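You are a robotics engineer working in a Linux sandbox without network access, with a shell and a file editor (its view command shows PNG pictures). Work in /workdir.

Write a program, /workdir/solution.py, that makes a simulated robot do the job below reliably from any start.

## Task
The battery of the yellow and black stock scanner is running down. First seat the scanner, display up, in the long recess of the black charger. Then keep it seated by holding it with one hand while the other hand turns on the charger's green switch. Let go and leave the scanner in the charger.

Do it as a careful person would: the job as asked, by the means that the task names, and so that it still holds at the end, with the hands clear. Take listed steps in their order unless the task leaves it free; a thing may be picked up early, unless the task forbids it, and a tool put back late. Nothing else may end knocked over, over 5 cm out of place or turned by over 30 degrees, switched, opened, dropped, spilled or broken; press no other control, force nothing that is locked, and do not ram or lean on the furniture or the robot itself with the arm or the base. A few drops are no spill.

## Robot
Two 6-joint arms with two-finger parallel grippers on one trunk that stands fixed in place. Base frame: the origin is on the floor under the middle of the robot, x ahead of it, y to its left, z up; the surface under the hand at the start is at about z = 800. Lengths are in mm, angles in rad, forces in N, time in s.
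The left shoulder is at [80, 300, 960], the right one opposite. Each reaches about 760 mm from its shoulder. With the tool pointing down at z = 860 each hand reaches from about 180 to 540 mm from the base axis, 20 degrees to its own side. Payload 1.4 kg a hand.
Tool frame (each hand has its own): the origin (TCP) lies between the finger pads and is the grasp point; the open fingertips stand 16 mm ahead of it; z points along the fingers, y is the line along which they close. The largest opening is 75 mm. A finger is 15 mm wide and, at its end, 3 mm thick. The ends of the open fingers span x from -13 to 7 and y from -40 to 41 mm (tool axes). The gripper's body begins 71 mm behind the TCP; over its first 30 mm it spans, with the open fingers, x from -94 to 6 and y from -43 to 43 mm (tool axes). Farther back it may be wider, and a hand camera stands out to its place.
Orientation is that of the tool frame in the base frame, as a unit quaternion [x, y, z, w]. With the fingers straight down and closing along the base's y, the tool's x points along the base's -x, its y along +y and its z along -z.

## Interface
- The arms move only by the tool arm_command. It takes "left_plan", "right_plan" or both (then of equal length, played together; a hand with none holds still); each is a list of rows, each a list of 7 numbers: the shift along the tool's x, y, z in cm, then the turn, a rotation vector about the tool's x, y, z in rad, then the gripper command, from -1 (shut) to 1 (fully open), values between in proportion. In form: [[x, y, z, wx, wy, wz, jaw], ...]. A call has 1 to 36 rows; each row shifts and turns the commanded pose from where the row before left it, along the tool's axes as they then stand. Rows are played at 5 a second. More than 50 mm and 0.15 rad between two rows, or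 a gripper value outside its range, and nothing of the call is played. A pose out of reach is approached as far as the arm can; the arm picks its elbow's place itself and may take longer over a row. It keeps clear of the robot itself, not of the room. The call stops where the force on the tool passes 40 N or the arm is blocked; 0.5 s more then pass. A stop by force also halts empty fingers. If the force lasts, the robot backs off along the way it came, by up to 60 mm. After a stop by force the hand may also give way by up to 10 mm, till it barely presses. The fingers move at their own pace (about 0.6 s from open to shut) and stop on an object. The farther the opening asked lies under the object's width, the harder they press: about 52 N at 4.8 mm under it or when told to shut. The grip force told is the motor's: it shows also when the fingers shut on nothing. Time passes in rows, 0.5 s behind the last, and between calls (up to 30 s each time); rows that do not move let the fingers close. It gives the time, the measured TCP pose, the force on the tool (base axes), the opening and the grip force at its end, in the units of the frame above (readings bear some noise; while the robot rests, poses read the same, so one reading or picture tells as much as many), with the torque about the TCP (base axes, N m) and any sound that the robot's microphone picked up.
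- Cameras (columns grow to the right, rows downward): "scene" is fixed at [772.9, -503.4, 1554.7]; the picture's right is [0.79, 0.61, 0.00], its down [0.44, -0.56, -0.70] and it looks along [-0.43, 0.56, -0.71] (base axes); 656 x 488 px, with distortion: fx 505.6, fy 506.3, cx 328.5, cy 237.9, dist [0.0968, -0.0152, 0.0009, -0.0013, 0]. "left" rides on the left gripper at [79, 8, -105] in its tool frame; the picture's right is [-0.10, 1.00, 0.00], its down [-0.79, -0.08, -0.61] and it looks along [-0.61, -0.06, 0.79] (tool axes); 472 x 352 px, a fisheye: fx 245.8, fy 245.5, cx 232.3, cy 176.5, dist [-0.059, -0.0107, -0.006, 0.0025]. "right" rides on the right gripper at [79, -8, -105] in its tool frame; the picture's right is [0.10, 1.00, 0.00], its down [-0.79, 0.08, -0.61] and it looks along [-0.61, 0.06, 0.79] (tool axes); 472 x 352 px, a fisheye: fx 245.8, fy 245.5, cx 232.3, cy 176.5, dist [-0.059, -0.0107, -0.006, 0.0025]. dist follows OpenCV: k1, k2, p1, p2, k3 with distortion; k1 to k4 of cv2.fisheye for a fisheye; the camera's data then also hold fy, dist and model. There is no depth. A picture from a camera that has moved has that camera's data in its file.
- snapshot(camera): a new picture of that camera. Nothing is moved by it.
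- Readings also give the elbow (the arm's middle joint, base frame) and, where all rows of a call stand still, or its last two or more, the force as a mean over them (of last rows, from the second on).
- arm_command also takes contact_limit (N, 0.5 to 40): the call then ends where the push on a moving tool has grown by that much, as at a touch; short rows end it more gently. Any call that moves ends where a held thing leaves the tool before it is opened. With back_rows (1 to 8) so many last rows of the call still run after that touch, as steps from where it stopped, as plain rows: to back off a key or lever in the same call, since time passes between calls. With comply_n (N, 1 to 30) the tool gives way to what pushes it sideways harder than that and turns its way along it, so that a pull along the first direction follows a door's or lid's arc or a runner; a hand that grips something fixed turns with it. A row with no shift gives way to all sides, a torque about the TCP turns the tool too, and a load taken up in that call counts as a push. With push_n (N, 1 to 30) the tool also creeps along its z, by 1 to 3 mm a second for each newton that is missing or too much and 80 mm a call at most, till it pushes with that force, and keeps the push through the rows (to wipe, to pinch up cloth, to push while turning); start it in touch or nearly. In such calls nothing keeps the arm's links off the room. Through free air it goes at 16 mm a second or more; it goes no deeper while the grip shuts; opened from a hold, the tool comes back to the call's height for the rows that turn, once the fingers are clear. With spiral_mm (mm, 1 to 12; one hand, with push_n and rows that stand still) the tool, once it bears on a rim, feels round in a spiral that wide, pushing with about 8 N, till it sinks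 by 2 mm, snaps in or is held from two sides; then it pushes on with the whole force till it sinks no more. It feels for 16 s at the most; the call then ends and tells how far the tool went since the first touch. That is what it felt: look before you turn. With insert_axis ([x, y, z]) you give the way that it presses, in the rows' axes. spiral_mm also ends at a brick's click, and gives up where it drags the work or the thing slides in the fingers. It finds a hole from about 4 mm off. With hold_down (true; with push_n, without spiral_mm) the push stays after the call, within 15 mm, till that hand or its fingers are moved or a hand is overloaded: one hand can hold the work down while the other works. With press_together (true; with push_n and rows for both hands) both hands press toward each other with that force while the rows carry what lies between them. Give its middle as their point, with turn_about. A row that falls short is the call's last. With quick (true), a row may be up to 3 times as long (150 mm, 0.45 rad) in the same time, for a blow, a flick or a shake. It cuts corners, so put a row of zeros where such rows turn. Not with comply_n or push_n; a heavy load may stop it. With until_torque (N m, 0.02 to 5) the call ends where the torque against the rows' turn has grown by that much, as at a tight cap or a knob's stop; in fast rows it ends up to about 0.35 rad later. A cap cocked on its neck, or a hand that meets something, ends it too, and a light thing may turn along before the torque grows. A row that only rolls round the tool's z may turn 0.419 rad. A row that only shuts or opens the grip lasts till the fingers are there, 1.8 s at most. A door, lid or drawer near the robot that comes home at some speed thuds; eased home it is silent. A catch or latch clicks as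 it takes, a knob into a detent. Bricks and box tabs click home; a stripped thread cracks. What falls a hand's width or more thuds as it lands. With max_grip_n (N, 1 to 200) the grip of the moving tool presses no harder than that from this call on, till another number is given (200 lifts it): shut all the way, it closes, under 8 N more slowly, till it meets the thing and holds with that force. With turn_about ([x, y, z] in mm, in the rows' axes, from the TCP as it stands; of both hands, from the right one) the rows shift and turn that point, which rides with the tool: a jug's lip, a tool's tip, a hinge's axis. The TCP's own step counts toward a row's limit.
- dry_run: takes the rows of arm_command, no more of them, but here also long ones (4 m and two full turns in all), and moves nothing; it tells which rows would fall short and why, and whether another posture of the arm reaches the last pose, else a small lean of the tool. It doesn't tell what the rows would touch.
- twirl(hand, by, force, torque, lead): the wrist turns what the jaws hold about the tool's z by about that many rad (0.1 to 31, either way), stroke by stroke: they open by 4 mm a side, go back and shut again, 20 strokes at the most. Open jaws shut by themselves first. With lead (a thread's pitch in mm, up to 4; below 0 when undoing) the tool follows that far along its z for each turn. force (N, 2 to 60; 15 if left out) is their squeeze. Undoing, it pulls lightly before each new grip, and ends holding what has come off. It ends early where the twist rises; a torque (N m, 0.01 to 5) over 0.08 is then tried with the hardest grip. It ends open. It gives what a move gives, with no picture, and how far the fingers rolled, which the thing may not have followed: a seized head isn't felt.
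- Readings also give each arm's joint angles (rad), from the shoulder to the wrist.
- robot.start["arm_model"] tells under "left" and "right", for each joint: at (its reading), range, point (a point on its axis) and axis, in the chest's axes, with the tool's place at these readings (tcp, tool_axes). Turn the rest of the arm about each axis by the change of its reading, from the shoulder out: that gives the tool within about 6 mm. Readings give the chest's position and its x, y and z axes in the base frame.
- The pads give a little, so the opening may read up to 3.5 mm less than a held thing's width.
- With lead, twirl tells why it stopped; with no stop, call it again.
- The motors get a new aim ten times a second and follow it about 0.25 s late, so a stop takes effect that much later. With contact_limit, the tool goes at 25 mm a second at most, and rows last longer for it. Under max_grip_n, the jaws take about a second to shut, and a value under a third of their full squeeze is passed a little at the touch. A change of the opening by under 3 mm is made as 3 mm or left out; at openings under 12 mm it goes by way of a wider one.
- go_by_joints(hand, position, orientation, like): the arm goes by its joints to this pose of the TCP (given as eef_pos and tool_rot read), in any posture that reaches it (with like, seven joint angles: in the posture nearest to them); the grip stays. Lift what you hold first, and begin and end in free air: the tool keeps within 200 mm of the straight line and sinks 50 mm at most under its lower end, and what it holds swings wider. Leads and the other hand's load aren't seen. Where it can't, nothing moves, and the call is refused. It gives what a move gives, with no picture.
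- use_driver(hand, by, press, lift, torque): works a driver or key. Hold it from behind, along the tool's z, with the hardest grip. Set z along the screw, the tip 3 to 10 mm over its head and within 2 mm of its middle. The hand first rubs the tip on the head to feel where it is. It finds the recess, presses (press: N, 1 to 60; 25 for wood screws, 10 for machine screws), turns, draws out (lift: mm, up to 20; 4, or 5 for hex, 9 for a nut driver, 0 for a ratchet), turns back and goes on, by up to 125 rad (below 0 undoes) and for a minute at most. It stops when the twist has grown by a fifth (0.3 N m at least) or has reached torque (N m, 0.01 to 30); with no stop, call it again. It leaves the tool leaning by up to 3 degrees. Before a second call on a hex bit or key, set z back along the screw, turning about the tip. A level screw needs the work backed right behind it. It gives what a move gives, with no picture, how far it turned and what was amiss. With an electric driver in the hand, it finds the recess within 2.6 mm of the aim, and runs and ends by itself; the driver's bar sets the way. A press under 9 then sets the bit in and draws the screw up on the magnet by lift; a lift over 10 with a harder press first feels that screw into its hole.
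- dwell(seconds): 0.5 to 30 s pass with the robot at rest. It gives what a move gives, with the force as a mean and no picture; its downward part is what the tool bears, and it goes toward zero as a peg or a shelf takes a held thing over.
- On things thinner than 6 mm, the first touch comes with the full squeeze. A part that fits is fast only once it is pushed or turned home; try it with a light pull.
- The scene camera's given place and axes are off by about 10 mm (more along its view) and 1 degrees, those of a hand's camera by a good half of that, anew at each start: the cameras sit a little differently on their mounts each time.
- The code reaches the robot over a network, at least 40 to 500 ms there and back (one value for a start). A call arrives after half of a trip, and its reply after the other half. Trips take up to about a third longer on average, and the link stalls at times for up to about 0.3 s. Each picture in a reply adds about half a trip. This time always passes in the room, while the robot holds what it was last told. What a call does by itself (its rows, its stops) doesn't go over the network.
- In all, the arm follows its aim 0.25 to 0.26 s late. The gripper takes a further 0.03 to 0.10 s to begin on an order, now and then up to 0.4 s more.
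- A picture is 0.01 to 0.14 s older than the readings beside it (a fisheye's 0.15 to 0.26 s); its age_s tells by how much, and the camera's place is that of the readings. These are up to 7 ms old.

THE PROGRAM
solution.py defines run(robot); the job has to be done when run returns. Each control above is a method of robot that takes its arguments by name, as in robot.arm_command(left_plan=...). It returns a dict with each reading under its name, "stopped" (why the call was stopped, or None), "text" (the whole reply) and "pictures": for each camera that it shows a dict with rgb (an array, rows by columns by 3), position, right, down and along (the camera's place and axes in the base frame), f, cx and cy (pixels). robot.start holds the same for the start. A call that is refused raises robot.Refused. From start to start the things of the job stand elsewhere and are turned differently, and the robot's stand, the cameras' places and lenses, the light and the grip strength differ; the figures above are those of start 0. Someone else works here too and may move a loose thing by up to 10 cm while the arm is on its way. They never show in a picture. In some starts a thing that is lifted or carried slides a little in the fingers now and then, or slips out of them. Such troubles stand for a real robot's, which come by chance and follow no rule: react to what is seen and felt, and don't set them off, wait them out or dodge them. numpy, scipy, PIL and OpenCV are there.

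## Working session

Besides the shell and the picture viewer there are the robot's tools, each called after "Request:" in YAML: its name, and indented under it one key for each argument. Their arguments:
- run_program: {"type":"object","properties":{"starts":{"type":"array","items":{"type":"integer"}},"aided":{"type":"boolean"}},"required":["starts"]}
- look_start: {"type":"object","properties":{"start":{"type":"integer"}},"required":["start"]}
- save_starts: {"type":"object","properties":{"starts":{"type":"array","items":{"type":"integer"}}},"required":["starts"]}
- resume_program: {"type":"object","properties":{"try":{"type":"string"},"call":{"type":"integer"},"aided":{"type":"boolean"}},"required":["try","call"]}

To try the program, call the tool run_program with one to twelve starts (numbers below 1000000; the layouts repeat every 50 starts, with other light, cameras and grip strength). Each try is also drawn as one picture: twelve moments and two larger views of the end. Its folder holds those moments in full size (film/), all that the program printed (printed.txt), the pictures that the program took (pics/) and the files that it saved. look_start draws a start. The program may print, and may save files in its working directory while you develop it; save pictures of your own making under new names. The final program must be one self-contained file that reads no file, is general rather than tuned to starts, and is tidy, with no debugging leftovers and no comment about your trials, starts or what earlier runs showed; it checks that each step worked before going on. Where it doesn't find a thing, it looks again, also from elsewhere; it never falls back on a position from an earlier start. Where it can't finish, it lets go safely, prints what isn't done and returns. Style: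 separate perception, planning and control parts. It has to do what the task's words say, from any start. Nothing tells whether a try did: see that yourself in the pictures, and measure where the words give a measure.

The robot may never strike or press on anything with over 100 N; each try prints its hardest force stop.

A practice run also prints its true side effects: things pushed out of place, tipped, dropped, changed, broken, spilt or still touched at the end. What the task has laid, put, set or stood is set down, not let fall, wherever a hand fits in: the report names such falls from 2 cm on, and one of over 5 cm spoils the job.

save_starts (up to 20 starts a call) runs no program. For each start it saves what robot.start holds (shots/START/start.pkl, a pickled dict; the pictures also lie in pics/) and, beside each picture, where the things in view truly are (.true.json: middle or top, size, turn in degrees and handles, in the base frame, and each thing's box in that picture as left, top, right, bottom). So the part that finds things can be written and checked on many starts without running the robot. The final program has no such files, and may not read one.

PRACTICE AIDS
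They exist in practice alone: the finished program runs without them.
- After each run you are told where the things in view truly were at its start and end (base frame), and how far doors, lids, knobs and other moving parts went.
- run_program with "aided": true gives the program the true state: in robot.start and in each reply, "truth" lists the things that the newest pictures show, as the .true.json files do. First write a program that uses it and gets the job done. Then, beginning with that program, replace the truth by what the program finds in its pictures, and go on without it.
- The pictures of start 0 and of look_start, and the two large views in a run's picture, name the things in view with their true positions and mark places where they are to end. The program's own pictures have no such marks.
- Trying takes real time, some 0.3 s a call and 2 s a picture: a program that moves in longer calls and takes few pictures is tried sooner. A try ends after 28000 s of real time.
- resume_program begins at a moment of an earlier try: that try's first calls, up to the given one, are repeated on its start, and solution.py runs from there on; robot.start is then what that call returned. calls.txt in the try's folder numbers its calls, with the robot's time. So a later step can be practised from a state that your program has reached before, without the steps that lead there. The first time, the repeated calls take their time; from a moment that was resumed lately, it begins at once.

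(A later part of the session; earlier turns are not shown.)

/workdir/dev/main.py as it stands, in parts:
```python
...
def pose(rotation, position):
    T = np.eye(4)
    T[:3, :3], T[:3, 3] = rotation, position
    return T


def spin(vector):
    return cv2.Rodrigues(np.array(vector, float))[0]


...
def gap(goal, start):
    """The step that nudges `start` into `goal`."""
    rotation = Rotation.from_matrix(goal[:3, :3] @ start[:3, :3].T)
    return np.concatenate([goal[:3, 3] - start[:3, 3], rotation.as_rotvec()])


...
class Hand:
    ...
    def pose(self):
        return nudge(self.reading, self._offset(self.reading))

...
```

```bash
cd /workdir/dev && cat src/e_control.py; cat harness.py; cat build.py; cat ed.py; cat show.py; cat q1.py
```

```text
# ======================================================================================
# Control
# ======================================================================================

class Hand:
    """One arm with its gripper. Poses are true poses: the known error of the readings is taken out."""

    def __init__(self, robot, readings, name):
        self.robot, self.readings, self.name = robot, readings, name
        self.side = 1 if name == 'left' else -1
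        self.linkage = Linkage(readings, name)
        self.jaw = 1.0
        self.error = np.zeros(6)  # in axes that swing with the shoulder
        self.spread = doubt(6, 6, 3.5, 3.5)
        self.mount = true_mount(readings['pictures'][name], self.reading, self.side, self.opening)

    @property
    def reading(self):
        rotation = Rotation.from_quat(self.readings[f'{self.name}_tool_rot'])
        return pose(rotation.as_matrix(), self.readings[f'{self.name}_eef_pos'])

    @property
    def pose(self):
        return nudge(self.reading, self._offset(self.reading))

    @property
    def opening(self):
        return max(0, round(self.readings[f'{self.name}_opening']))

    @property
    def parts(self):
        return hand_parts(self.side, self.opening)

    def bodies(self):
        joints = np.array(self.readings[f'{self.name}_joint angles'])[Linkage.JOINTS]
        rods = [Part(np.vstack([a + radius * BALL, b + radius * BALL])) for a, b, radius in self.linkage.links(joints)]
        return [Body(self.parts, self.pose), Body(rods, np.eye(4))]

    def _swing(self, T):
        return np.kron(np.eye(2), turn('z', bearing(T[:3, 3] - self.linkage.points[0]))[:3, :3])

    def _offset(self, T):
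        """The step from the reading to the true pose near T. The arm droops as it reaches out."""
        reach = norm((T[:3, 3] - self.linkage.points[0])[:2])
        return self._swing(T) @ (self.error + (0, 0, -0.04 * max(reach - 330, 0), 0, 0, 0))

    def reading_at(self, T):
        return nudge(T, -self._offset(T))

    def seen_at(self, T):
        self.error = self.error + self._swing(T).T @ gap(T, self.pose)
        self.spread = doubt(6, 6, 1.5, 1.5)

    def _play(self, rows, **options):
        """Play rows of tool steps; returns why they were stopped, or None."""
        for first in range(0, len(rows), 36):
            plan = [[*map(float, row), self.jaw] for row in rows[first:first + 36]]
            reply = self.robot.arm_command(**{f'{self.name}_plan': plan}, **options)
            self.readings.update(reply)
            if reply['stopped']:
                return reply['stopped']
        return None

    def move(self, stops, pace=22, **options):
        """Go through the poses in straight lines, at up to `pace` mm a row; returns why it stopped, or None."""
        here, rows = self.reading, []
        for stop in stops:
            start, whole = here, gap(self.reading_at(stop), here)
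            count = int(np.ceil(1.5 * max(norm(whole[:3]), 220 * norm(whole[3:]), 1) / pace))
            for share in np.linspace(0, 1, count + 1)[1:]:
                there = nudge(start, whole * share ** 2 * (3 - 2 * share))
                step = gap(there, here).reshape(2, 3) @ here[:3, :3]
                rows.append(np.concatenate([step[0] / 10, step[1]]))
                here = there
        return self._play(rows + [np.zeros(6)], **options)

    def go(self, stops, pace=22, within=None):
        """Move through free air and, if asked, make up for the joints' friction to end within so many mm."""
        stopped = self.move(stops, pace)
        for _ in range(3 if within else 0):
            far, turned = apart(self.pose, stops[-1])
            if stopped or (far < within and turned < within / 2):
                break
            stopped = self.move(stops[-1:], pace)
        if stopped:
            raise Trouble(f'the {self.name} hand was stopped: {stopped}')

    def set_fingers(self, opening):
        self.jaw = opening / 37.5 - 1
        self._play([np.zeros(6)] * 3)


class Job:
    """The steps of the job."""

    VANTAGES = [shift(330, 130, 1020) @ pointing(-25, 35), shift(330, 150, 1040) @ pointing(35, 25),
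                shift(330, 90, 1060) @ pointing(-10, 0), shift(400, 60, 1000) @ pointing(-10, 30),
                shift(330, 60, 1000) @ pointing(60, 10)]

    def __init__(self, robot):
        readings = dict(robot.start)
        self.left, self.right = Hand(robot, readings, 'left'), Hand(robot, readings, 'right')
        self.sight = Sight(robot, {'left': self.left, 'right': self.right})
        self.things = self.sight.things
        self.held = None  # the scanner's pose in the left tool's frame while it is gripped

    def planner(self, hand):
        other = self.right if hand is self.left else self.left
        carrying = hand is self.left and self.held is not None
        bodies = [body for name, body in self.things.items() if not (carrying and name == 'scanner')]
        return Planner(hand, bodies + other.bodies(), hand.opening, self.held if carrying else None)

    def travel(self, hand, goals, level=False, pace=22, within=None):
        """Go to the first of the goals to which there is a free way."""
        planner = self.planner(hand)
        way = next(filter(None, (planner.route(hand.pose, goal, level) for goal in goals)), None)
        if not way:
            raise Trouble(f'the {hand.name} hand finds no free way')
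        hand.go(way, pace, within)

    def survey(self):
        """Find the charger, then the gauge."""
        self.left.go([shift(-20, -40, 60) @ self.left.pose])
        for vantage in self.VANTAGES:
            self.travel(self.left, [vantage])
            if 'charger' not in self.things:
                self.sight.locate('scene', 'charger')
                seen = self.things.pop('charger', None)
                if self.sight.locate('left', 'charger', seen and Body(seen.parts, seen.T, doubt(20, 0, 0, 0.7))):
                    self.things['charger'].spread = KNOWN
            elif self.sight.locate('left', 'gauge') or self.sight.locate('scene', 'gauge'):
                self.things['gauge'].spread = doubt(3, 0, 0, 1)
                break
        if 'charger' not in self.things:
            raise Trouble('the charger was not found')

    def watch(self):
        """Bring the right hand to where its camera sees the charger and the bench before it."""
        charger = self.things['charger'].T
        self.travel(self.right, [charger @ shift(x, -150, 175) @ pointing(heading, 38)
                                 for x in (-70, -110) for heading in (80, 65)])

    def find_scanner(self):
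        for vantage in [None] + self.VANTAGES:
            if vantage is not None:
                self.travel(self.left, [vantage, raised(vantage, 50)])
            last = self.things.get('scanner')
            guess = last and self.sight.resting('scanner', last.T)
            if any(self.sight.locate(camera, 'scanner', guess) for camera in ('left', 'right', 'scene')):
                return
        raise Trouble('the scanner was not found')

    def grasp(self, move):
        """Come down on the scanner in stages, looking before each, and grip it."""
        self.left.set_fingers(move.opening)
        self.left.go(move.way_there)
        planned = self.things['scanner'].T
        for height in (HOVER, 36, 0):
            guess = self.sight.resting('scanner', self.things['scanner'].T)
            if not self.sight.locate('left', 'scanner', guess):
                raise Trouble('the scanner is no longer under the hand')
            far, turned = apart(self.things['scanner'].T, planned)
            if far > 25 or turned > 10:
                raise Trouble('the scanner has moved')
            self.left.go([raised(self.things['scanner'].T @ move.grip, height)], 10, within=2.5 if height else 1.5)
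        self.left.set_fingers(0)
        self.held = inv(move.grip)
        if abs(self.left.opening + 1.5 - move.width) > 4:
            raise Trouble('the fingers did not close on the scanner')

    def track(self):
        """Measure how the scanner lies in the fingers; returns its pose."""
        for camera in ('right', 'scene', 'left'):
            if self.sight.locate(camera, 'scanner', Body(SCANNER.parts, self.left.pose @ self.held, LOOSE), False):
                self.held = inv(self.left.pose) @ self.things['scanner'].T
                return self.things['scanner'].T
        raise Trouble('the scanner is not seen in the hand')

    def carry(self, goal):
        self.left.go([raised(self.left.pose, CARRY)], 10, within=5)
        self.travel(self.left, [goal @ inv(self.held)], level=True, pace=16, within=5)

    def press_down(self, goal):
        """Lower the scanner to its goal and a little beyond, so that it rests there."""
        self.left.go([goal @ inv(self.held)], 6)
        self.left.move([raised(goal @ inv(self.held), -3)], 4)

    def release(self, opening):
        self.left.set_fingers(opening)
        if self.held is not None:
            self.things['scanner'].T, self.held = self.left.pose @ self.held, None
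        self.left.go([raised(self.left.pose, HOVER + 10)], 14)

    def seated(self):
        step = gap(inv(seat_of(self.things['charger'].T)) @ self.things['scanner'].T, np.eye(4))
        return np.all(np.abs(step) < (7, 5, 2.5, *np.radians((3, 2, 4))))

    def insert(self):
        seat = seat_of(self.things['charger'].T)
        self.track()
        for _ in range(3):
            above = raised(seat, OVER_RIM)
            for _ in range(5):
                self.left.go([above @ inv(self.held)], 12, within=2)
                far, turned = apart(self.track(), above)
                if far < 2.5 and turned < 1.2:
                    break
            self.press_down(seat)
            self.track()
            if self.seated():
                return
            self.left.go([raised(self.left.pose, OVER_RIM)], 8)
        raise Trouble('the scanner does not go into the recess')

    def seat_scanner(self):
        for _ in range(4):
            self.find_scanner()
            move = plan_move(self.left, self.right.bodies(), self.things)
            self.grasp(move)
            if move.goal is None:
                self.carry(gate_of(self.things['charger'].T))
                return self.insert()
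            self.carry(raised(move.goal, CARRY))
            self.press_down(move.goal)
            self.release(move.opening)

    def switch_on(self):
        charger = self.things['charger'].T
        attitude = pointing(50, 50) @ turn('z', 90) @ shift(4.8, -2.9, -16)

        def tip_at(x, y=0, z=0):
            return charger @ shift(*LEVER_PIVOT) @ shift(x, 4 + y, 18 + z) @ attitude

        self.right.set_fingers(0)
        self.travel(self.right, [tip_at(-45, -25, 25)])
        for stop in (tip_at(-35, -5, 5), tip_at(-26), tip_at(-26)):
            self.sight.locate('right', 'charger', self.things['charger'], False)
            self.right.go([stop], 10, within=1.5)
        self.right.move([tip_at(6)], 4)
        self.right.move([tip_at(6)], 4)
        self.right.go([tip_at(-30), tip_at(-45, -25, 25)], 10)
        self.watch()
        for camera in ('right', 'scene'):
            view = self.sight.locate(camera, 'charger', Body(charger_parts(None), charger), False)
            print(camera, view and lever_angle(view, charger))


def run(robot):
    job = Job(robot)
    job.survey()
    job.watch()
    job.seat_scanner()
    job.switch_on()
    job.release(47)


# ---------------------------------------------------------------- development harness
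import pickle, time, traceback
def _f(v): v=np.array(v,float);return np.r_[v[:3],np.degrees(v[3:])].round(1).tolist()
def _p(T): return f'{T[:3,3].round(1).tolist()} ypr{Rotation.from_matrix(T[:3,:3]).as_euler("ZYX",degrees=True).round(1).tolist()}'
class _Rec:
    def __init__(s,robot): s.robot=robot;s.start=robot.start;s.Refused=robot.Refused;s.log=[('start',{},robot.start)];s.truth={}
    def __getattr__(s,name):
        def call(**k):
            r=getattr(s.robot,name)(**k);s.log.append((name,k,r));n=len(s.log)-1
            for t in r.get('truth') or []: s.truth[t['name']]=t
            if name in('arm_command','dwell'):
                h='right' if 'right_plan' in k else 'left';pl=k.get(h+'_plan',[]);o={a:b for a,b in k.items() if 'plan' not in a}
                known={'stopped','text','t','pictures','truth','chest position','chest axes'}
                ex={a:b for a,b in r.items() if a not in known and not a.startswith(('left_','right_')) and 'allow' not in a}
                print(f'  #{n} t{r["t"]:.0f} {h} {len(pl)}r {o or ""} pos{r[h+"_eef_pos"]} F{r[h+"_ft_force"]} op{r[h+"_opening"]} g{r[h+"_grasp_force"]} q3 {r[h+"_joint angles"][3]}',r['stopped'] or '',ex or '')
            return r
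        return call
def _draw(v,bodies,path):
    e=outline(v,bodies);rgb=v.lens['rgb'].copy();rgb[~v.free]=(rgb[~v.free]*0.75+[0,0,40]).astype(np.uint8);z=1.5
    im=cv2.warpAffine(rgb,np.array([[z,0,0],[0,z,0]]),(int(rgb.shape[1]*z),int(rgb.shape[0]*z)),flags=cv2.INTER_CUBIC)
    if len(e.pixels):
        off,w=edge_offsets(v,e,2)
        for u,o,c in zip(e.pixels,off,w): cv2.circle(im,tuple((u*z).round().astype(int)),1,(0,255,255) if c>0.3 and abs(o)<1 else (255,0,255),-1)
    cv2.imwrite(path,im[:,:,::-1],[1,85])
def _install():
    g=globals();fit0=fit;last=[]
    def fit1(v,b):
        r=fit0(v,b);last.append((v,b,r));return r
    g['fit']=fit1;loc0=Sight.locate
    def loc(s,camera,name,*a,**k):
        last.clear();t=time.process_time();r=loc0(s,camera,name,*a,**k);n=len(s.robot.log)-1
        msg=f'  #{n} look {camera} {name} '+' '.join('['+' '.join(f'{c}/{f:.2f}' for c,f in x[2])+']' for x in last)
        if r:
            T=s.things[name].T;msg+=' '+_p(T)
            if name!='charger' and 'charger' in s.things:
                C=s.things['charger'].T;msg+=' rel '+_p(inv(C)@T);tr=s.robot.truth
                if name=='scanner' and 'stock scanner' in tr and 'scanner cradle' in tr:
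                    q=tr['stock scanner'];c=np.array(tr['scanner cradle']['top'])-[0,0,25]
                    msg+=f' ERR {(apply(inv(C)@T,(0,0,18))-(np.array(q["centre"])-c)).round(1).tolist()} tilt{q["tilt"]}'
            if camera in s.hands: msg+=f' handerr{_f(s.hands[camera]._swing(s.hands[camera].reading).T@s.hands[camera]._offset(s.hands[camera].reading))}'
        else: msg+=' NOT FOUND'
        print(msg,f'{time.process_time()-t:.1f}s')
        if last: x=last[-1] if r else last[0];_draw(x[0],x[1],f'fit_{n:03d}_{camera}.jpg')
        return r
    Sight.locate=loc;pm0=plan_move
    def pm(*a,**k):
        t=time.process_time();m=pm0(*a,**k);print('PLAN grip',_p(m.grip@turn('y',180)),'open',m.opening,'goal',m.goal is not None and _p(m.goal),f'{time.process_time()-t:.1f}s');return m
    g['plan_move']=pm;tr0=Trouble.__init__
    def tr(s,*a): print('TROUBLE',a);tr0(s,*a)
    Trouble.__init__=tr
    for n,f in list(vars(Job).items()):
        if callable(f) and not n.startswith('_') and n not in('planner','track','seated','travel') and not isinstance(f,staticmethod):
            def w(s,*a,_g=f,_n=n,**k): print('>>',_n);return _g(s,*a,**k)
            setattr(Job,n,w)
    go0=Hand.move
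    def mv(s,stops,*a,**k):
        r=go0(s,stops,*a,**k);print('       err',_f(gap(s.pose,stops[-1])),f'{len(stops)} stops' if len(stops)>1 else '');return r
    Hand.move=mv
_install();_run=run
def run(robot):
    rec=_Rec(robot)
    try: _run(rec)
    except Exception: print(traceback.format_exc())
    finally: pickle.dump(rec.log,open('log.pkl','wb'))
import glob,sys
src=''.join(open(f).read() for f in sorted(glob.glob('/workdir/dev/src/*.py')))
open('/workdir/dev/main.py','w').write(src)
if len(sys.argv)>1:
    extra=open('/workdir/dev/harness.py').read() if sys.argv[1]=='debug' else ''
    open('/workdir/solution.py','w').write(src+extra)
import glob
def rep(a,b,n=1):
    hits=[f for f in glob.glob('/workdir/dev/src/*.py')+['/workdir/dev/harness.py'] if a in open(f).read()]
    assert len(hits)==1,(a,hits)
    s=open(hits[0]).read();assert s.count(a)==n,(a,s.count(a));open(hits[0],'w').write(s.replace(a,b))
def span(a,z,b):
    hits=[f for f in glob.glob('/workdir/dev/src/*.py') if a in open(f).read()];assert len(hits)==1,(a,hits)
    s=open(hits[0]).read();i=s.index(a);j=s.index(z,i) if z else len(s);open(hits[0],'w').write(s[:i]+b+s[j:])
import sys,glob,cv2
from common import *
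d=glob.glob(f'/workdir/runs/{int(sys.argv[1]):03d}_*')[0]
fs=sorted(glob.glob(d+'/**/fit_*.jpg',recursive=True))
if sys.argv[2:]: fs=[f for f in fs if str(int(f.split('fit_')[1][:3])) in sys.argv[2:]]
ims=[label(cv2.imread(f)[:,:,::-1],f.split('fit_')[1][:-4]) for f in fs]
ims=[cv2.resize(i,(708,528),interpolation=cv2.INTER_AREA) for i in ims]
n=3 if len(ims)!=4 else 2
montage(ims,min(n,len(ims)),'/workdir/view/a.png',0.9 if len(ims)<10 else 0.75)
from common import *
from vis import *
from main import *
import main,time,sys
main.true_mount=lambda *a:np.eye(4)
def put(h,T):
    q=h.linkage.solve(h.reading_at(T));R=h.reading_at(T);j=np.zeros(7);j[Linkage.JOINTS]=q
    h.readings.update({h.name+'_eef_pos':R[:3,3],h.name+'_tool_rot':Rotation.from_matrix(R[:3,:3]).as_quat(),h.name+'_joint angles':j})
def _p(T): return f'{T[:3,3].round().tolist()} {Rotation.from_matrix(T[:3,:3]).as_euler("ZYX",degrees=True).round().tolist()}'
def setup(s):
    class R: start=start(s)
    T=truth(s);j=Job(R)
    for n in SHAPES: j.things[n]=Body(SHAPES[n].parts,truthpose(T,n))
    return j
if __name__=='__main__':
  for s in (map(int,sys.argv[1:]) if sys.argv[1:] else range(50)):
    j=setup(s);L=j.left;pl=j.planner(L);a=L.pose;b=shift(-20,-40,60)@a
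    c=[min(pl.clearances(line(x,y))) for x,y in((a,b),(b,j.VANTAGES[0]),(j.VANTAGES[0],j.VANTAGES[1]))]
    put(L,j.VANTAGES[1]);j.right.go=lambda way,*a:put(j.right,way[-1]);j.watch();t=time.time()
    try:
        m=plan_move(L,j.right.bodies(),j.things);o=f'grip {_p(m.grip@turn("y",180))} op{m.opening} way{len(m.way_there)} goal '+('seat' if m.goal is None else _p(inv(j.things["charger"].T)@m.goal))
    except Trouble as e: o=str(e)
    print(s,round(pl.check(a)[1]),np.round(c),'sc',_p(j.things['scanner'].T)[:-10],o,round(time.time()-t,1))
```

```bash
cd /workdir && ls runs/ runs/008_start34 runs/008_start34/film; cat runs/008_start34/printed.txt
```

```text
runs/:
004_start12
005_start9
006_start34
007_start34
008_start34

runs/008_start34:
calls.txt
film
film.png
fit_003_scene.jpg
fit_004_left.jpg
fit_006_left.jpg
fit_008_left.jpg
fit_011_left.jpg
fit_013_left.jpg
fit_015_left.jpg
fit_023_right.jpg
fit_027_right.jpg
fit_029_right.jpg
fit_032_right.jpg
fit_035_right.jpg
fit_040_right.jpg
fit_042_right.jpg
fit_049_right.jpg
fit_050_scene.jpg
log.pkl
pics
printed.txt
solution.py

runs/008_start34/film:
00_0s.png
01_6s.png
02_16s.png
03_22s.png
04_28s.png
05_44s.png
06_50s.png
07_65s.png
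08_72s.png
09_78s.png
10_85s.png
11_90s.png
>> survey
  #1 t2 left 7r  pos[283.7, 262.5, 943.9] F[-0.4, 0.7, -3.3] op75.0 g0.0 q3 1.953  
       err [-1.2, 0.6, -4.3, 0.0, 0.8, -0.1] 
  #2 t6 left 13r  pos[327.9, 131.5, 1019.6] F[0.5, 0.5, -2.2] op75.0 g0.1 q3 1.918  
       err [-2.1, 1.5, -0.4, 0.2, 0.4, 0.5] 
  #3 look scene charger [258/0.94] [630.8, -7.3, 800.0] ypr[-0.8, -0.0, 0.0] 0.4s
  #4 look left charger [143/0.95] [641.1, 1.1, 800.0] ypr[-1.0, 0.0, 0.0] handerr[0.9, 3.7, 7.5, 0.2, -3.2, 2.2] 0.2s
  #5 t11 left 17r  pos[327.4, 144.4, 1037.1] F[-2.8, 1.0, -3.0] op75.0 g0.0 q3 1.484  
       err [0.1, -2.8, 4.6, -0.3, -1.3, -0.8] 
  #6 look left gauge [125/0.95 80/0.88] [448.9, 381.4, 800.0] ypr[-0.2, -0.0, -0.0] rel [-199.0, 376.8, -0.0] ypr[0.9, -0.0, -0.0] handerr[3.8, -1.6, 7.6, 1.4, -4.2, 1.8] 0.4s
>> watch
  #7 t16 right 21r  pos[568.4, -150.5, 987.7] F[-7.5, -0.3, -3.2] op75.0 g0.0 q3 0.744  
       err [-0.0, -2.9, 4.7, -0.2, -0.8, -0.6] 
>> seat_scanner
>> find_scanner
  #8 look left scanner [122/0.92 76/0.84 79/0.95] [370.6, 36.4, 800.0] ypr[4.3, -0.0, -0.0] rel [-271.1, 30.5, -0.0] ypr[5.3, -0.0, -0.0] ERR [-0.1, -1.5, -0.0] tilt0 handerr[4.5, -1.4, 6.8, 1.6, -4.3, 1.6] 0.5s
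PLAN grip [-45.0, 0.0, 21.0] ypr[0.0, -48.0, 0.0] open 64 goal False 0.4s
>> grasp
  #9 t18 left 3r  pos[328.0, 145.2, 1037.5] F[-1.4, 0.8, -2.2] op64.0 g0.0 q3 1.482  
  #10 t22 left 14r  pos[326.2, 36.8, 885.7] F[0.6, 0.1, 2.2] op64.0 g0.0 q3 2.089  
       err [2.6, -0.4, 4.8, -0.9, 0.0, 0.7] 
  #11 look left scanner [80/0.95 77/0.76 114/0.74] [371.1, 37.3, 800.0] ypr[4.1, -0.0, 0.0] rel [-270.6, 31.3, -0.0] ypr[5.1, -0.0, -0.0] ERR [0.4, -0.7, -0.0] tilt0 handerr[1.5, -3.0, 9.0, 0.6, -4.5, 1.9] 0.3s
  #12 t23 left 3r  pos[327.8, 36.5, 877.0] F[-0.4, -1.1, 1.9] op64.0 g0.1 q3 2.103  
       err [0.5, -0.8, -0.0, 0.1, 0.1, -0.3] 
  #13 look left scanner [74/0.93 74/0.76 117/0.71] [371.2, 37.3, 800.0] ypr[4.0, -0.0, 0.0] rel [-270.5, 31.4, -0.0] ypr[5.0, -0.0, -0.0] ERR [0.5, -0.6, -0.0] tilt0 handerr[1.4, -3.0, 8.7, 0.8, -4.6, 1.7] 0.3s
  #14 t26 left 6r  pos[327.0, 37.0, 848.5] F[0.5, 0.2, 1.5] op64.0 g0.0 q3 2.159  
       err [-0.5, -0.3, 0.2, 0.1, -0.0, -0.5] 
  #15 look left scanner [60/0.95 75/0.78 99/0.59] [372.1, 37.1, 800.0] ypr[4.0, -0.0, 0.0] rel [-269.6, 31.2, -0.0] ypr[5.0, -0.0, -0.0] ERR [1.4, -0.8, -0.0] tilt0 handerr[2.4, -2.2, 8.8, 0.7, -4.6, 1.8] 0.3s
  #16 t28 left 7r  pos[326.6, 38.0, 811.4] F[0.6, 0.1, 2.4] op64.0 g0.0 q3 2.217  
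       err [-0.4, 0.8, -0.8, 0.1, -0.1, -0.0] 
  #17 t30 left 3r  pos[326.8, 38.3, 810.9] F[-1.8, 2.3, 1.0] op35.5 g53.8 q3 2.215  
>> carry
  #18 t32 left 6r  pos[322.1, 46.3, 824.1] F[0.7, 0.0, -5.9] op35.5 g54.3 q3 2.19  
       err [-4.7, 8.0, -14.4, 2.4, 1.5, 0.1] 
  #19 t33 left 4r  pos[322.7, 41.6, 837.1] F[0.1, 1.7, -4.7] op35.5 g54.1 q3 2.18  
       err [-4.1, 3.3, -1.6, 0.8, 1.0, -0.1] 
  #20 t34 left 2r  pos[325.4, 37.7, 838.6] F[-0.5, -0.4, -3.0] op35.5 g53.8 q3 2.176  
       err [-1.4, -0.6, -0.3, -0.1, 0.4, -0.2] 
  #21 t36 left 8r  pos[383.4, 7.5, 870.7] F[-3.2, 2.8, -2.5] op35.5 g53.5 q3 1.953  
       err [-0.4, -1.4, 9.0, -1.2, -0.8, 0.2] 
  #22 t37 left 2r  pos[383.3, 8.3, 862.3] F[-2.4, 2.9, -2.1] op35.5 g54.0 q3 1.939  
       err [-0.5, -0.6, 0.7, 0.4, 0.2, -0.2] 
>> insert
  #23 look right scanner [237/0.93 48/0.81 99/0.95] [423.6, 4.6, 850.0] ypr[-1.4, 1.1, 0.6] rel [-217.5, -0.4, 50.0] ypr[-0.4, 1.1, 0.6] ERR [-0.2, 0.4, -1.0] tilt1 handerr[-5.1, -2.9, -9.0, 2.2, 5.4, -3.5] 0.3s
  #24 t44 left 29r  pos[597.9, 2.4, 871.5] F[-6.9, 4.9, -2.9] op35.5 g53.9 q3 0.888  
       err [-1.8, -2.1, 5.8, -0.2, 0.4, 0.1] 
  #25 t45 left 2r  pos[601.1, 3.8, 868.0] F[-0.3, -0.9, 0.5] op35.5 g54.0 q3 0.908  
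       err [1.4, -0.7, 2.2, -0.2, -0.2, -0.2] 
  #26 t46 left 2r  pos[599.5, 4.9, 864.9] F[-3.8, 1.6, -1.6] op35.5 g54.0 q3 0.911  
       err [-0.2, 0.4, -0.8, 0.1, 0.3, -0.2] 
  #27 look right scanner [146/0.88 9/0.90 79/0.90] [640.6, -0.3, 851.4] ypr[-3.0, 0.0, 0.2] rel [-0.5, -1.4, 51.4] ypr[-2.0, 0.0, 0.2] ERR [1.5, 2.6, -1.6] tilt1 handerr[-5.9, -2.3, -8.9, 2.2, 5.3, -3.6] 0.2s
  #28 t48 left 2r  pos[599.4, 5.5, 859.8] F[-4.7, 3.8, -1.1] op35.5 g54.3 q3 0.899  
       err [-0.6, 0.6, -0.6, 0.0, 0.1, -0.4] 
  #29 look right scanner [138/0.84 10/1.00 71/0.85] [641.0, 1.8, 846.7] ypr[-1.1, 0.5, -0.1] rel [-0.1, 0.7, 46.7] ypr[-0.0, 0.5, -0.1] ERR [1.0, 1.8, -1.3] tilt1 handerr[-6.2, -1.9, -8.9, 2.1, 5.3, -3.8] 0.2s
>> press_down
  #30 t50 left 7r  pos[601.9, 4.1, 840.7] F[0.3, 0.1, -0.6] op35.5 g54.4 q3 0.937  
       err [2.5, -0.6, 2.8, -0.1, -0.0, 0.1] 
  #31 t52 left 4r  pos[602.1, 4.0, 836.7] F[4.0, -1.6, 0.5] op35.5 g53.9 q3 0.963  
       err [2.7, -0.7, 1.8, -0.2, -0.5, 0.2] 
  #32 look right scanner [123/0.82 10/0.91 54/0.81] [644.1, 0.8, 824.3] ypr[-0.7, -1.2, -0.5] rel [3.0, -0.2, 24.3] ypr[0.4, -1.2, -0.5] ERR [0.6, 0.9, -0.7] tilt1 handerr[-5.8, -2.0, -8.7, 2.1, 5.4, -3.8] 0.2s
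>> switch_on
  #33 t54 right 3r  pos[566.8, -149.0, 987.4] F[-6.8, -1.3, -2.0] op0.0 g42.0 q3 0.74  
  #34 t60 right 27r  pos[533.6, -76.8, 875.1] F[2.5, 1.0, -1.2] op0.0 g41.1 q3 1.801  
       err [0.3, -0.4, -9.4, 0.1, 1.0, 0.6] 
  #35 look right charger [146/0.75 0/0.00] [641.1, 1.1, 800.0] ypr[-1.0, -0.0, -0.0] handerr[3.4, -6.7, -10.2, 2.8, 5.5, -3.1] 0.2s
  #36 t62 right 5r  pos[533.6, -56.8, 873.1] F[3.0, 0.4, 0.8] op0.0 g41.4 q3 1.826  
       err [0.5, -0.4, 6.5, -0.0, -0.7, 0.0] 
  #37 t63 right 2r  pos[533.8, -55.7, 872.8] F[-1.8, -1.5, 2.1] op0.0 g41.3 q3 1.827  
       err [0.7, 0.7, 6.2, -0.1, -0.6, -0.2] 
  #38 t64 right 2r  pos[532.4, -56.3, 864.2] F[-3.4, -0.9, 1.2] op0.0 g41.7 q3 1.827  
       err [-0.7, 0.1, -2.4, -0.2, 0.2, -0.1] 
  #39 t65 right 2r  pos[533.1, -56.1, 865.7] F[-3.5, -1.5, 0.7] op0.0 g41.3 q3 1.822  
       err [-0.0, 0.3, -0.9, -0.2, 0.2, -0.1] 
  #40 look right charger [137/0.78 0/0.00] [641.1, 1.1, 800.0] ypr[-1.0, -0.0, -0.0] handerr[3.8, -8.4, -11.2, 2.9, 5.3, -2.8] 0.2s
  #41 t66 right 3r  pos[541.2, -51.6, 862.6] F[-4.1, -1.8, 1.0] op0.0 g41.6 q3 1.782  
       err [0.1, -1.3, 0.0, 0.0, -0.2, 0.3] 
  #42 look right charger [112/0.79 0/0.00] [641.1, 1.1, 800.0] ypr[-1.0, -0.0, -0.0] handerr[3.3, -8.7, -11.2, 2.8, 5.3, -2.9] 0.2s
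  #43 t68 right 2r  pos[541.5, -48.3, 863.9] F[-4.1, -1.8, 1.2] op0.0 g41.9 q3 1.773  
       err [0.2, 1.5, 1.6, 0.0, -0.1, 0.1] 
  #44 t69 right 2r  pos[541.7, -48.9, 863.2] F[-3.1, -1.6, 1.2] op0.0 g41.4 q3 1.773  
       err [0.4, 0.9, 0.9, 0.1, -0.1, -0.1] 
  #45 t72 right 13r  pos[550.6, -48.9, 861.4] F[-13.6, -5.4, 6.9] op0.0 g41.4 q3 1.616  
       err [-22.8, 1.4, -1.2, 1.3, 5.3, 2.2] 
  #46 t74 right 10r  pos[576.5, -49.8, 868.5] F[-4.9, -4.7, 6.5] op0.0 g41.4 q3 1.576  {'heard': 'click'}
       err [3.0, 0.4, 5.0, 0.1, -0.4, 0.3] 
  #47 t78 right 13r  pos[540.7, -71.8, 871.1] F[3.7, 1.1, -1.5] op0.0 g41.7 q3 1.885  
       err [18.6, 2.4, -15.8, -1.9, -4.1, -2.8] 2 stops
>> watch
  #48 t84 right 31r  pos[560.6, -141.7, 990.0] F[-5.7, -1.4, -2.9] op0.0 g41.5 q3 0.564  
       err [-2.0, -1.4, 4.5, 0.1, 0.4, -0.2] 
  #49 look right charger [130/0.62 6/1.00] [641.1, 1.1, 800.0] ypr[-1.0, 0.0, -0.0] handerr[-7.0, -3.9, -9.7, 2.2, 5.8, -3.4] 0.2s
right 30.0
  #50 look scene charger [135/0.73 0/0.00] [641.1, 1.1, 800.0] ypr[-1.0, -0.0, -0.0] 0.3s
scene None
>> release
  #51 t87 left 3r  pos[604.3, 3.4, 838.2] F[-1.3, 2.4, -0.1] op46.5 g0.0 q3 0.965  
  #52 t90 left 10r  pos[605.9, 3.5, 904.5] F[-1.4, 1.1, -2.5] op46.5 g0.0 q3 0.771  
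       err [1.6, 0.1, -8.8, -0.2, -0.3, -0.1] 
```

View /workdir/runs/008_start34/film.png

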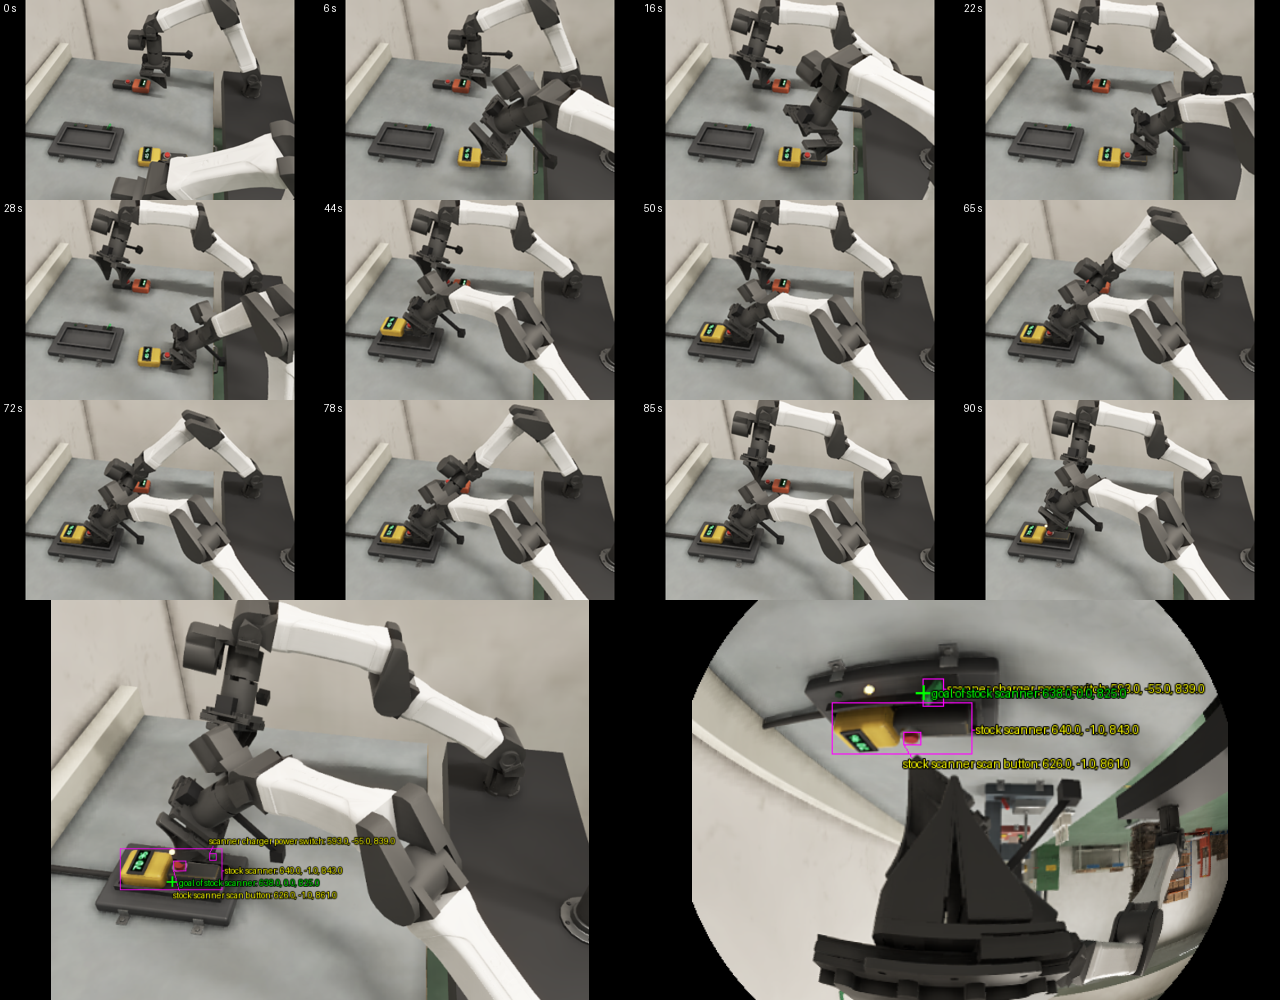

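```bash
cd /workdir/dev && cat > c1.py <<'E'
import sys,glob,pickle
from main import *
d=glob.glob(f'/workdir/runs/{int(sys.argv[1]):03d}_*')[0]
log=pickle.load(open(d+'/log.pkl','rb'))
def rd(r,h): return pose(Rotation.from_quat(r[h+'_tool_rot']).as_matrix(),r[h+'_eef_pos'])
f=lambda v:np.r_[v[:3],np.degrees(v[3:])].round(1).tolist()
cmd={h:rd(log[0][2],h) for h in('left','right')};prev=dict(cmd)
for n,(name,k,r) in enumerate(log):
    if name=='arm_command':
        for h in cmd:
            if h+'_plan' in k:
                rel=prev[h]
                for row in k[h+'_plan']:
                    S=pose(spin(row[3:6]),np.array(row[:3])*10);cmd[h]=cmd[h]@S;rel=rel@S
                print(n,h,'acc',f(gap(rd(r,h),cmd[h])),'rel',f(gap(rd(r,h),rel)),'F',r[h+'_ft_force'],r[h+'_ft_torque'],r['stopped'] or '')
    for h in cmd:
        if h+'_eef_pos' in r: prev[h]=rd(r,h)
print(log[46][2]['text'])
E
python build.py; python c1.py 8
```

```text
1 left acc [-1.2, 0.6, -4.3, 0.0, 0.8, -0.1] rel [-1.2, 0.6, -4.3, 0.0, 0.8, -0.1] F [-0.4, 0.7, -3.3] [-0.02, -0.04, -0.05] 
2 left acc [-2.5, 2.0, -5.3, 0.2, 1.2, 0.3] rel [-2.1, 1.5, -0.4, 0.2, 0.4, 0.5] F [0.5, 0.5, -2.2] [0.01, 0.03, 0.07] 
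5 left acc [-2.3, -0.8, -0.6, -0.1, -0.1, -0.4] rel [0.0, -2.8, 4.6, -0.3, -1.3, -0.8] F [-2.8, 1.0, -3.0] [-0.02, 0.03, -0.03] 
7 right acc [-0.0, -2.9, 4.7, -0.2, -0.8, -0.6] rel [-0.0, -2.9, 4.7, -0.2, -0.8, -0.6] F [-7.5, -0.3, -3.2] [-0.03, -0.05, -0.04] 
9 left acc [-1.7, -0.0, -0.2, -0.1, -0.1, -0.2] rel [0.4, 0.8, 0.2, -0.0, -0.0, 0.2] F [-1.4, 0.8, -2.2] [-0.02, -0.02, 0.0] 
10 left acc [0.7, -0.8, 4.7, -1.0, -0.0, 0.5] rel [2.6, -0.4, 4.7, -0.9, 0.0, 0.7] F [0.6, 0.1, 2.2] [0.02, 0.1, -0.06] 
12 left acc [1.2, -1.7, 4.6, -1.0, 0.1, 0.2] rel [0.5, -0.8, -0.0, 0.0, 0.1, -0.3] F [-0.4, -1.1, 1.9] [-0.02, 0.06, -0.01] 
14 left acc [0.6, -2.5, 4.8, -0.9, 0.1, -0.2] rel [-0.5, -0.3, 0.2, 0.1, -0.0, -0.5] F [0.5, 0.2, 1.5] [0.01, 0.04, 0.02] 
16 left acc [0.2, -2.3, 3.9, -0.8, -0.0, -0.3] rel [-0.4, 0.8, -0.9, 0.1, -0.1, -0.0] F [0.6, 0.1, 2.4] [-0.01, 0.07, -0.02] 
17 left acc [0.4, -2.0, 3.4, -0.9, -0.0, -0.1] rel [0.2, 0.3, -0.5, -0.1, -0.0, 0.2] F [-1.8, 2.3, 1.0] [-0.18, 0.01, -0.06] 
18 left acc [-4.4, 6.5, -11.5, 1.5, 1.4, -0.0] rel [-4.7, 8.0, -14.9, 2.4, 1.4, 0.1] F [0.7, 0.0, -5.9] [-0.01, -0.05, -0.01] 
19 left acc [-8.1, 9.4, -13.7, 2.3, 2.4, -0.1] rel [-4.1, 3.3, -1.9, 0.8, 1.0, -0.1] F [0.1, 1.7, -4.7] [-0.02, 0.08, -0.02] 
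20 left acc [-9.5, 8.7, -14.4, 2.2, 2.8, -0.3] rel [-1.4, -0.6, -0.4, -0.1, 0.4, -0.1] F [-0.5, -0.4, -3.0] [0.05, 0.15, -0.01] 
21 left acc [-8.9, 6.0, -9.4, 1.0, 2.0, -0.1] rel [-0.5, -1.4, 9.0, -1.2, -0.8, 0.3] F [-3.2, 2.8, -2.5] [-0.01, 0.1, 0.03] 
22 left acc [-9.7, 5.5, -8.8, 1.3, 2.2, -0.3] rel [-0.6, -0.6, 0.6, 0.3, 0.2, -0.2] F [-2.4, 2.9, -2.1] [0.0, 0.07, 0.06] 
24 left acc [-11.2, 2.2, -11.6, 1.1, 2.7, -0.2] rel [-1.8, -2.1, 5.7, -0.2, 0.4, 0.1] F [-6.9, 4.9, -2.9] [-0.06, 0.08, 0.06] 
25 left acc [-10.1, 1.6, -9.5, 0.9, 2.5, -0.3] rel [1.4, -0.7, 2.2, -0.2, -0.2, -0.2] F [-0.3, -0.9, 0.5] [0.02, 0.17, 0.04] 
26 left acc [-10.3, 2.0, -10.3, 1.0, 2.8, -0.5] rel [-0.2, 0.4, -0.9, 0.0, 0.3, -0.2] F [-3.8, 1.6, -1.6] [-0.02, 0.13, -0.01] 
28 left acc [-11.2, 2.7, -11.1, 0.9, 2.9, -0.9] rel [-0.6, 0.6, -0.8, -0.0, 0.1, -0.4] F [-4.7, 3.8, -1.1] [0.03, 0.13, -0.05] 
30 left acc [-9.8, 2.4, -8.4, 0.8, 2.9, -0.8] rel [2.5, -0.6, 2.8, -0.1, -0.0, 0.1] F [0.3, 0.1, -0.6] [0.02, 0.19, -0.06] 
31 left acc [-7.4, 1.8, -6.4, 0.6, 2.3, -0.6] rel [2.7, -0.7, 1.8, -0.2, -0.5, 0.2] F [4.0, -1.6, 0.5] [0.03, 0.34, -0.07] 
33 right acc [-1.6, -1.4, 4.4, 0.0, -0.4, -0.4] rel [-1.9, 0.3, -0.3, 0.1, 0.4, 0.1] F [-6.8, -1.3, -2.0] [0.01, -0.02, -0.04] 
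34 right acc [-0.1, -1.4, -5.0, 0.0, 0.6, 0.2] rel [0.3, -0.4, -9.1, -0.0, 1.0, 0.6] F [2.5, 1.0, -1.2] [0.0, 0.03, 0.09] 
36 right acc [0.1, -1.9, 1.4, 0.1, -0.1, 0.2] rel [0.4, -0.4, 6.4, 0.1, -0.7, 0.0] F [3.0, 0.4, 0.8] [-0.02, -0.01, 0.11] 
37 right acc [0.8, -1.2, 7.4, 0.2, -0.7, 0.1] rel [0.6, 0.7, 6.1, 0.0, -0.6, -0.2] F [-1.8, -1.5, 2.1] [0.0, 0.01, -0.02] 
38 right acc [0.1, -1.2, 4.9, 0.0, -0.5, -0.0] rel [-0.8, 0.1, -2.5, -0.1, 0.2, -0.1] F [-3.4, -0.9, 1.2] [-0.01, -0.01, 0.0] 
39 right acc [-0.0, -0.9, 3.9, -0.1, -0.3, -0.1] rel [-0.1, 0.3, -1.0, -0.1, 0.2, -0.1] F [-3.5, -1.5, 0.7] [-0.01, -0.07, 0.03] 
41 right acc [0.0, -2.3, 3.7, -0.0, -0.6, 0.1] rel [0.0, -1.4, -0.2, 0.1, -0.2, 0.3] F [-4.1, -1.8, 1.0] [0.03, -0.09, 0.08] 
43 right acc [0.1, -0.9, 5.2, 0.2, -0.7, 0.2] rel [0.0, 1.4, 1.5, 0.2, -0.1, 0.1] F [-4.1, -1.8, 1.2] [0.03, -0.06, 0.07] 
44 right acc [0.4, -0.1, 6.0, 0.4, -0.7, 0.2] rel [0.2, 0.8, 0.8, 0.2, -0.1, -0.1] F [-3.1, -1.6, 1.2] [0.01, -0.05, 0.04] 
45 right acc [-22.7, 1.2, 4.3, 1.4, 4.6, 2.4] rel [-23.0, 1.2, -2.2, 1.0, 5.3, 2.3] F [-13.6, -5.4, 6.9] [-0.1, -0.09, -0.23] 
46 right acc [-19.4, 2.3, 7.3, 1.6, 4.2, 2.7] rel [2.9, 0.3, 4.9, 0.2, -0.4, 0.3] F [-4.9, -4.7, 6.5] [-0.09, 0.23, -0.02] 
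47 right acc [1.3, 1.6, -4.4, 0.2, 0.0, -0.3] rel [18.5, 2.4, -15.2, -1.4, -4.2, -3.0] F [3.7, 1.1, -1.5] [0.0, -0.03, -0.03] 
48 right acc [-1.1, -0.4, -0.5, 0.4, 0.4, -0.4] rel [-2.2, -1.4, 4.3, 0.2, 0.4, -0.2] F [-5.7, -1.4, -2.9] [0.03, -0.02, -0.01] 
51 left acc [-5.2, 1.2, -4.9, 0.6, 1.4, -0.3] rel [1.9, -1.1, 1.6, -0.1, -0.8, 0.2] F [-1.3, 2.4, -0.1] [0.02, 0.11, -0.06] 
52 left acc [-1.7, 0.5, -13.7, 0.3, 1.2, -0.4] rel [1.6, 0.1, -8.8, -0.2, -0.2, -0.1] F [-1.4, 1.1, -2.5] [-0.07, -0.01, -0.04] 
t: 74.4
left_eef_pos: [602.3, 4.5, 836.5]
left_tool_rot: [0.011, 0.923, 0.007, 0.385]
left_ft_force: [1.4, -1.1, -0.7]
left_ft_torque: [0.05, 0.25, 0.0]
left_opening: 35.5
left_grasp_force: 54.3
left_joint angles: [0.579, 1.049, 0.0, 0.965, 0.428, 1.974, 0.407]
left_elbow: [268.1, 164.0, 1092.1]
right_eef_pos: [576.5, -49.8, 868.5]
right_tool_rot: [0.271, 0.848, 0.416, 0.185]
right_ft_force: [-4.9, -4.7, 6.5]
right_ft_torque: [-0.09, 0.23, -0.02]
right_opening: 0.0
right_grasp_force: 41.4
right_joint angles: [0.26, 0.777, 0.0, 1.576, -0.07, 1.108, 1.091]
right_elbow: [258.0, -247.0, 1148.0]
right joints allow a turn about the tool's z of: [0.873, -1.396]
chest position: [-0.0, -0.1, 960.0]
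chest axes: [[1.0, 0.0, 0.0003], [0.0, 1.0, 0.0001], [-0.0003, -0.0001, 1.0]]
heard: click
```

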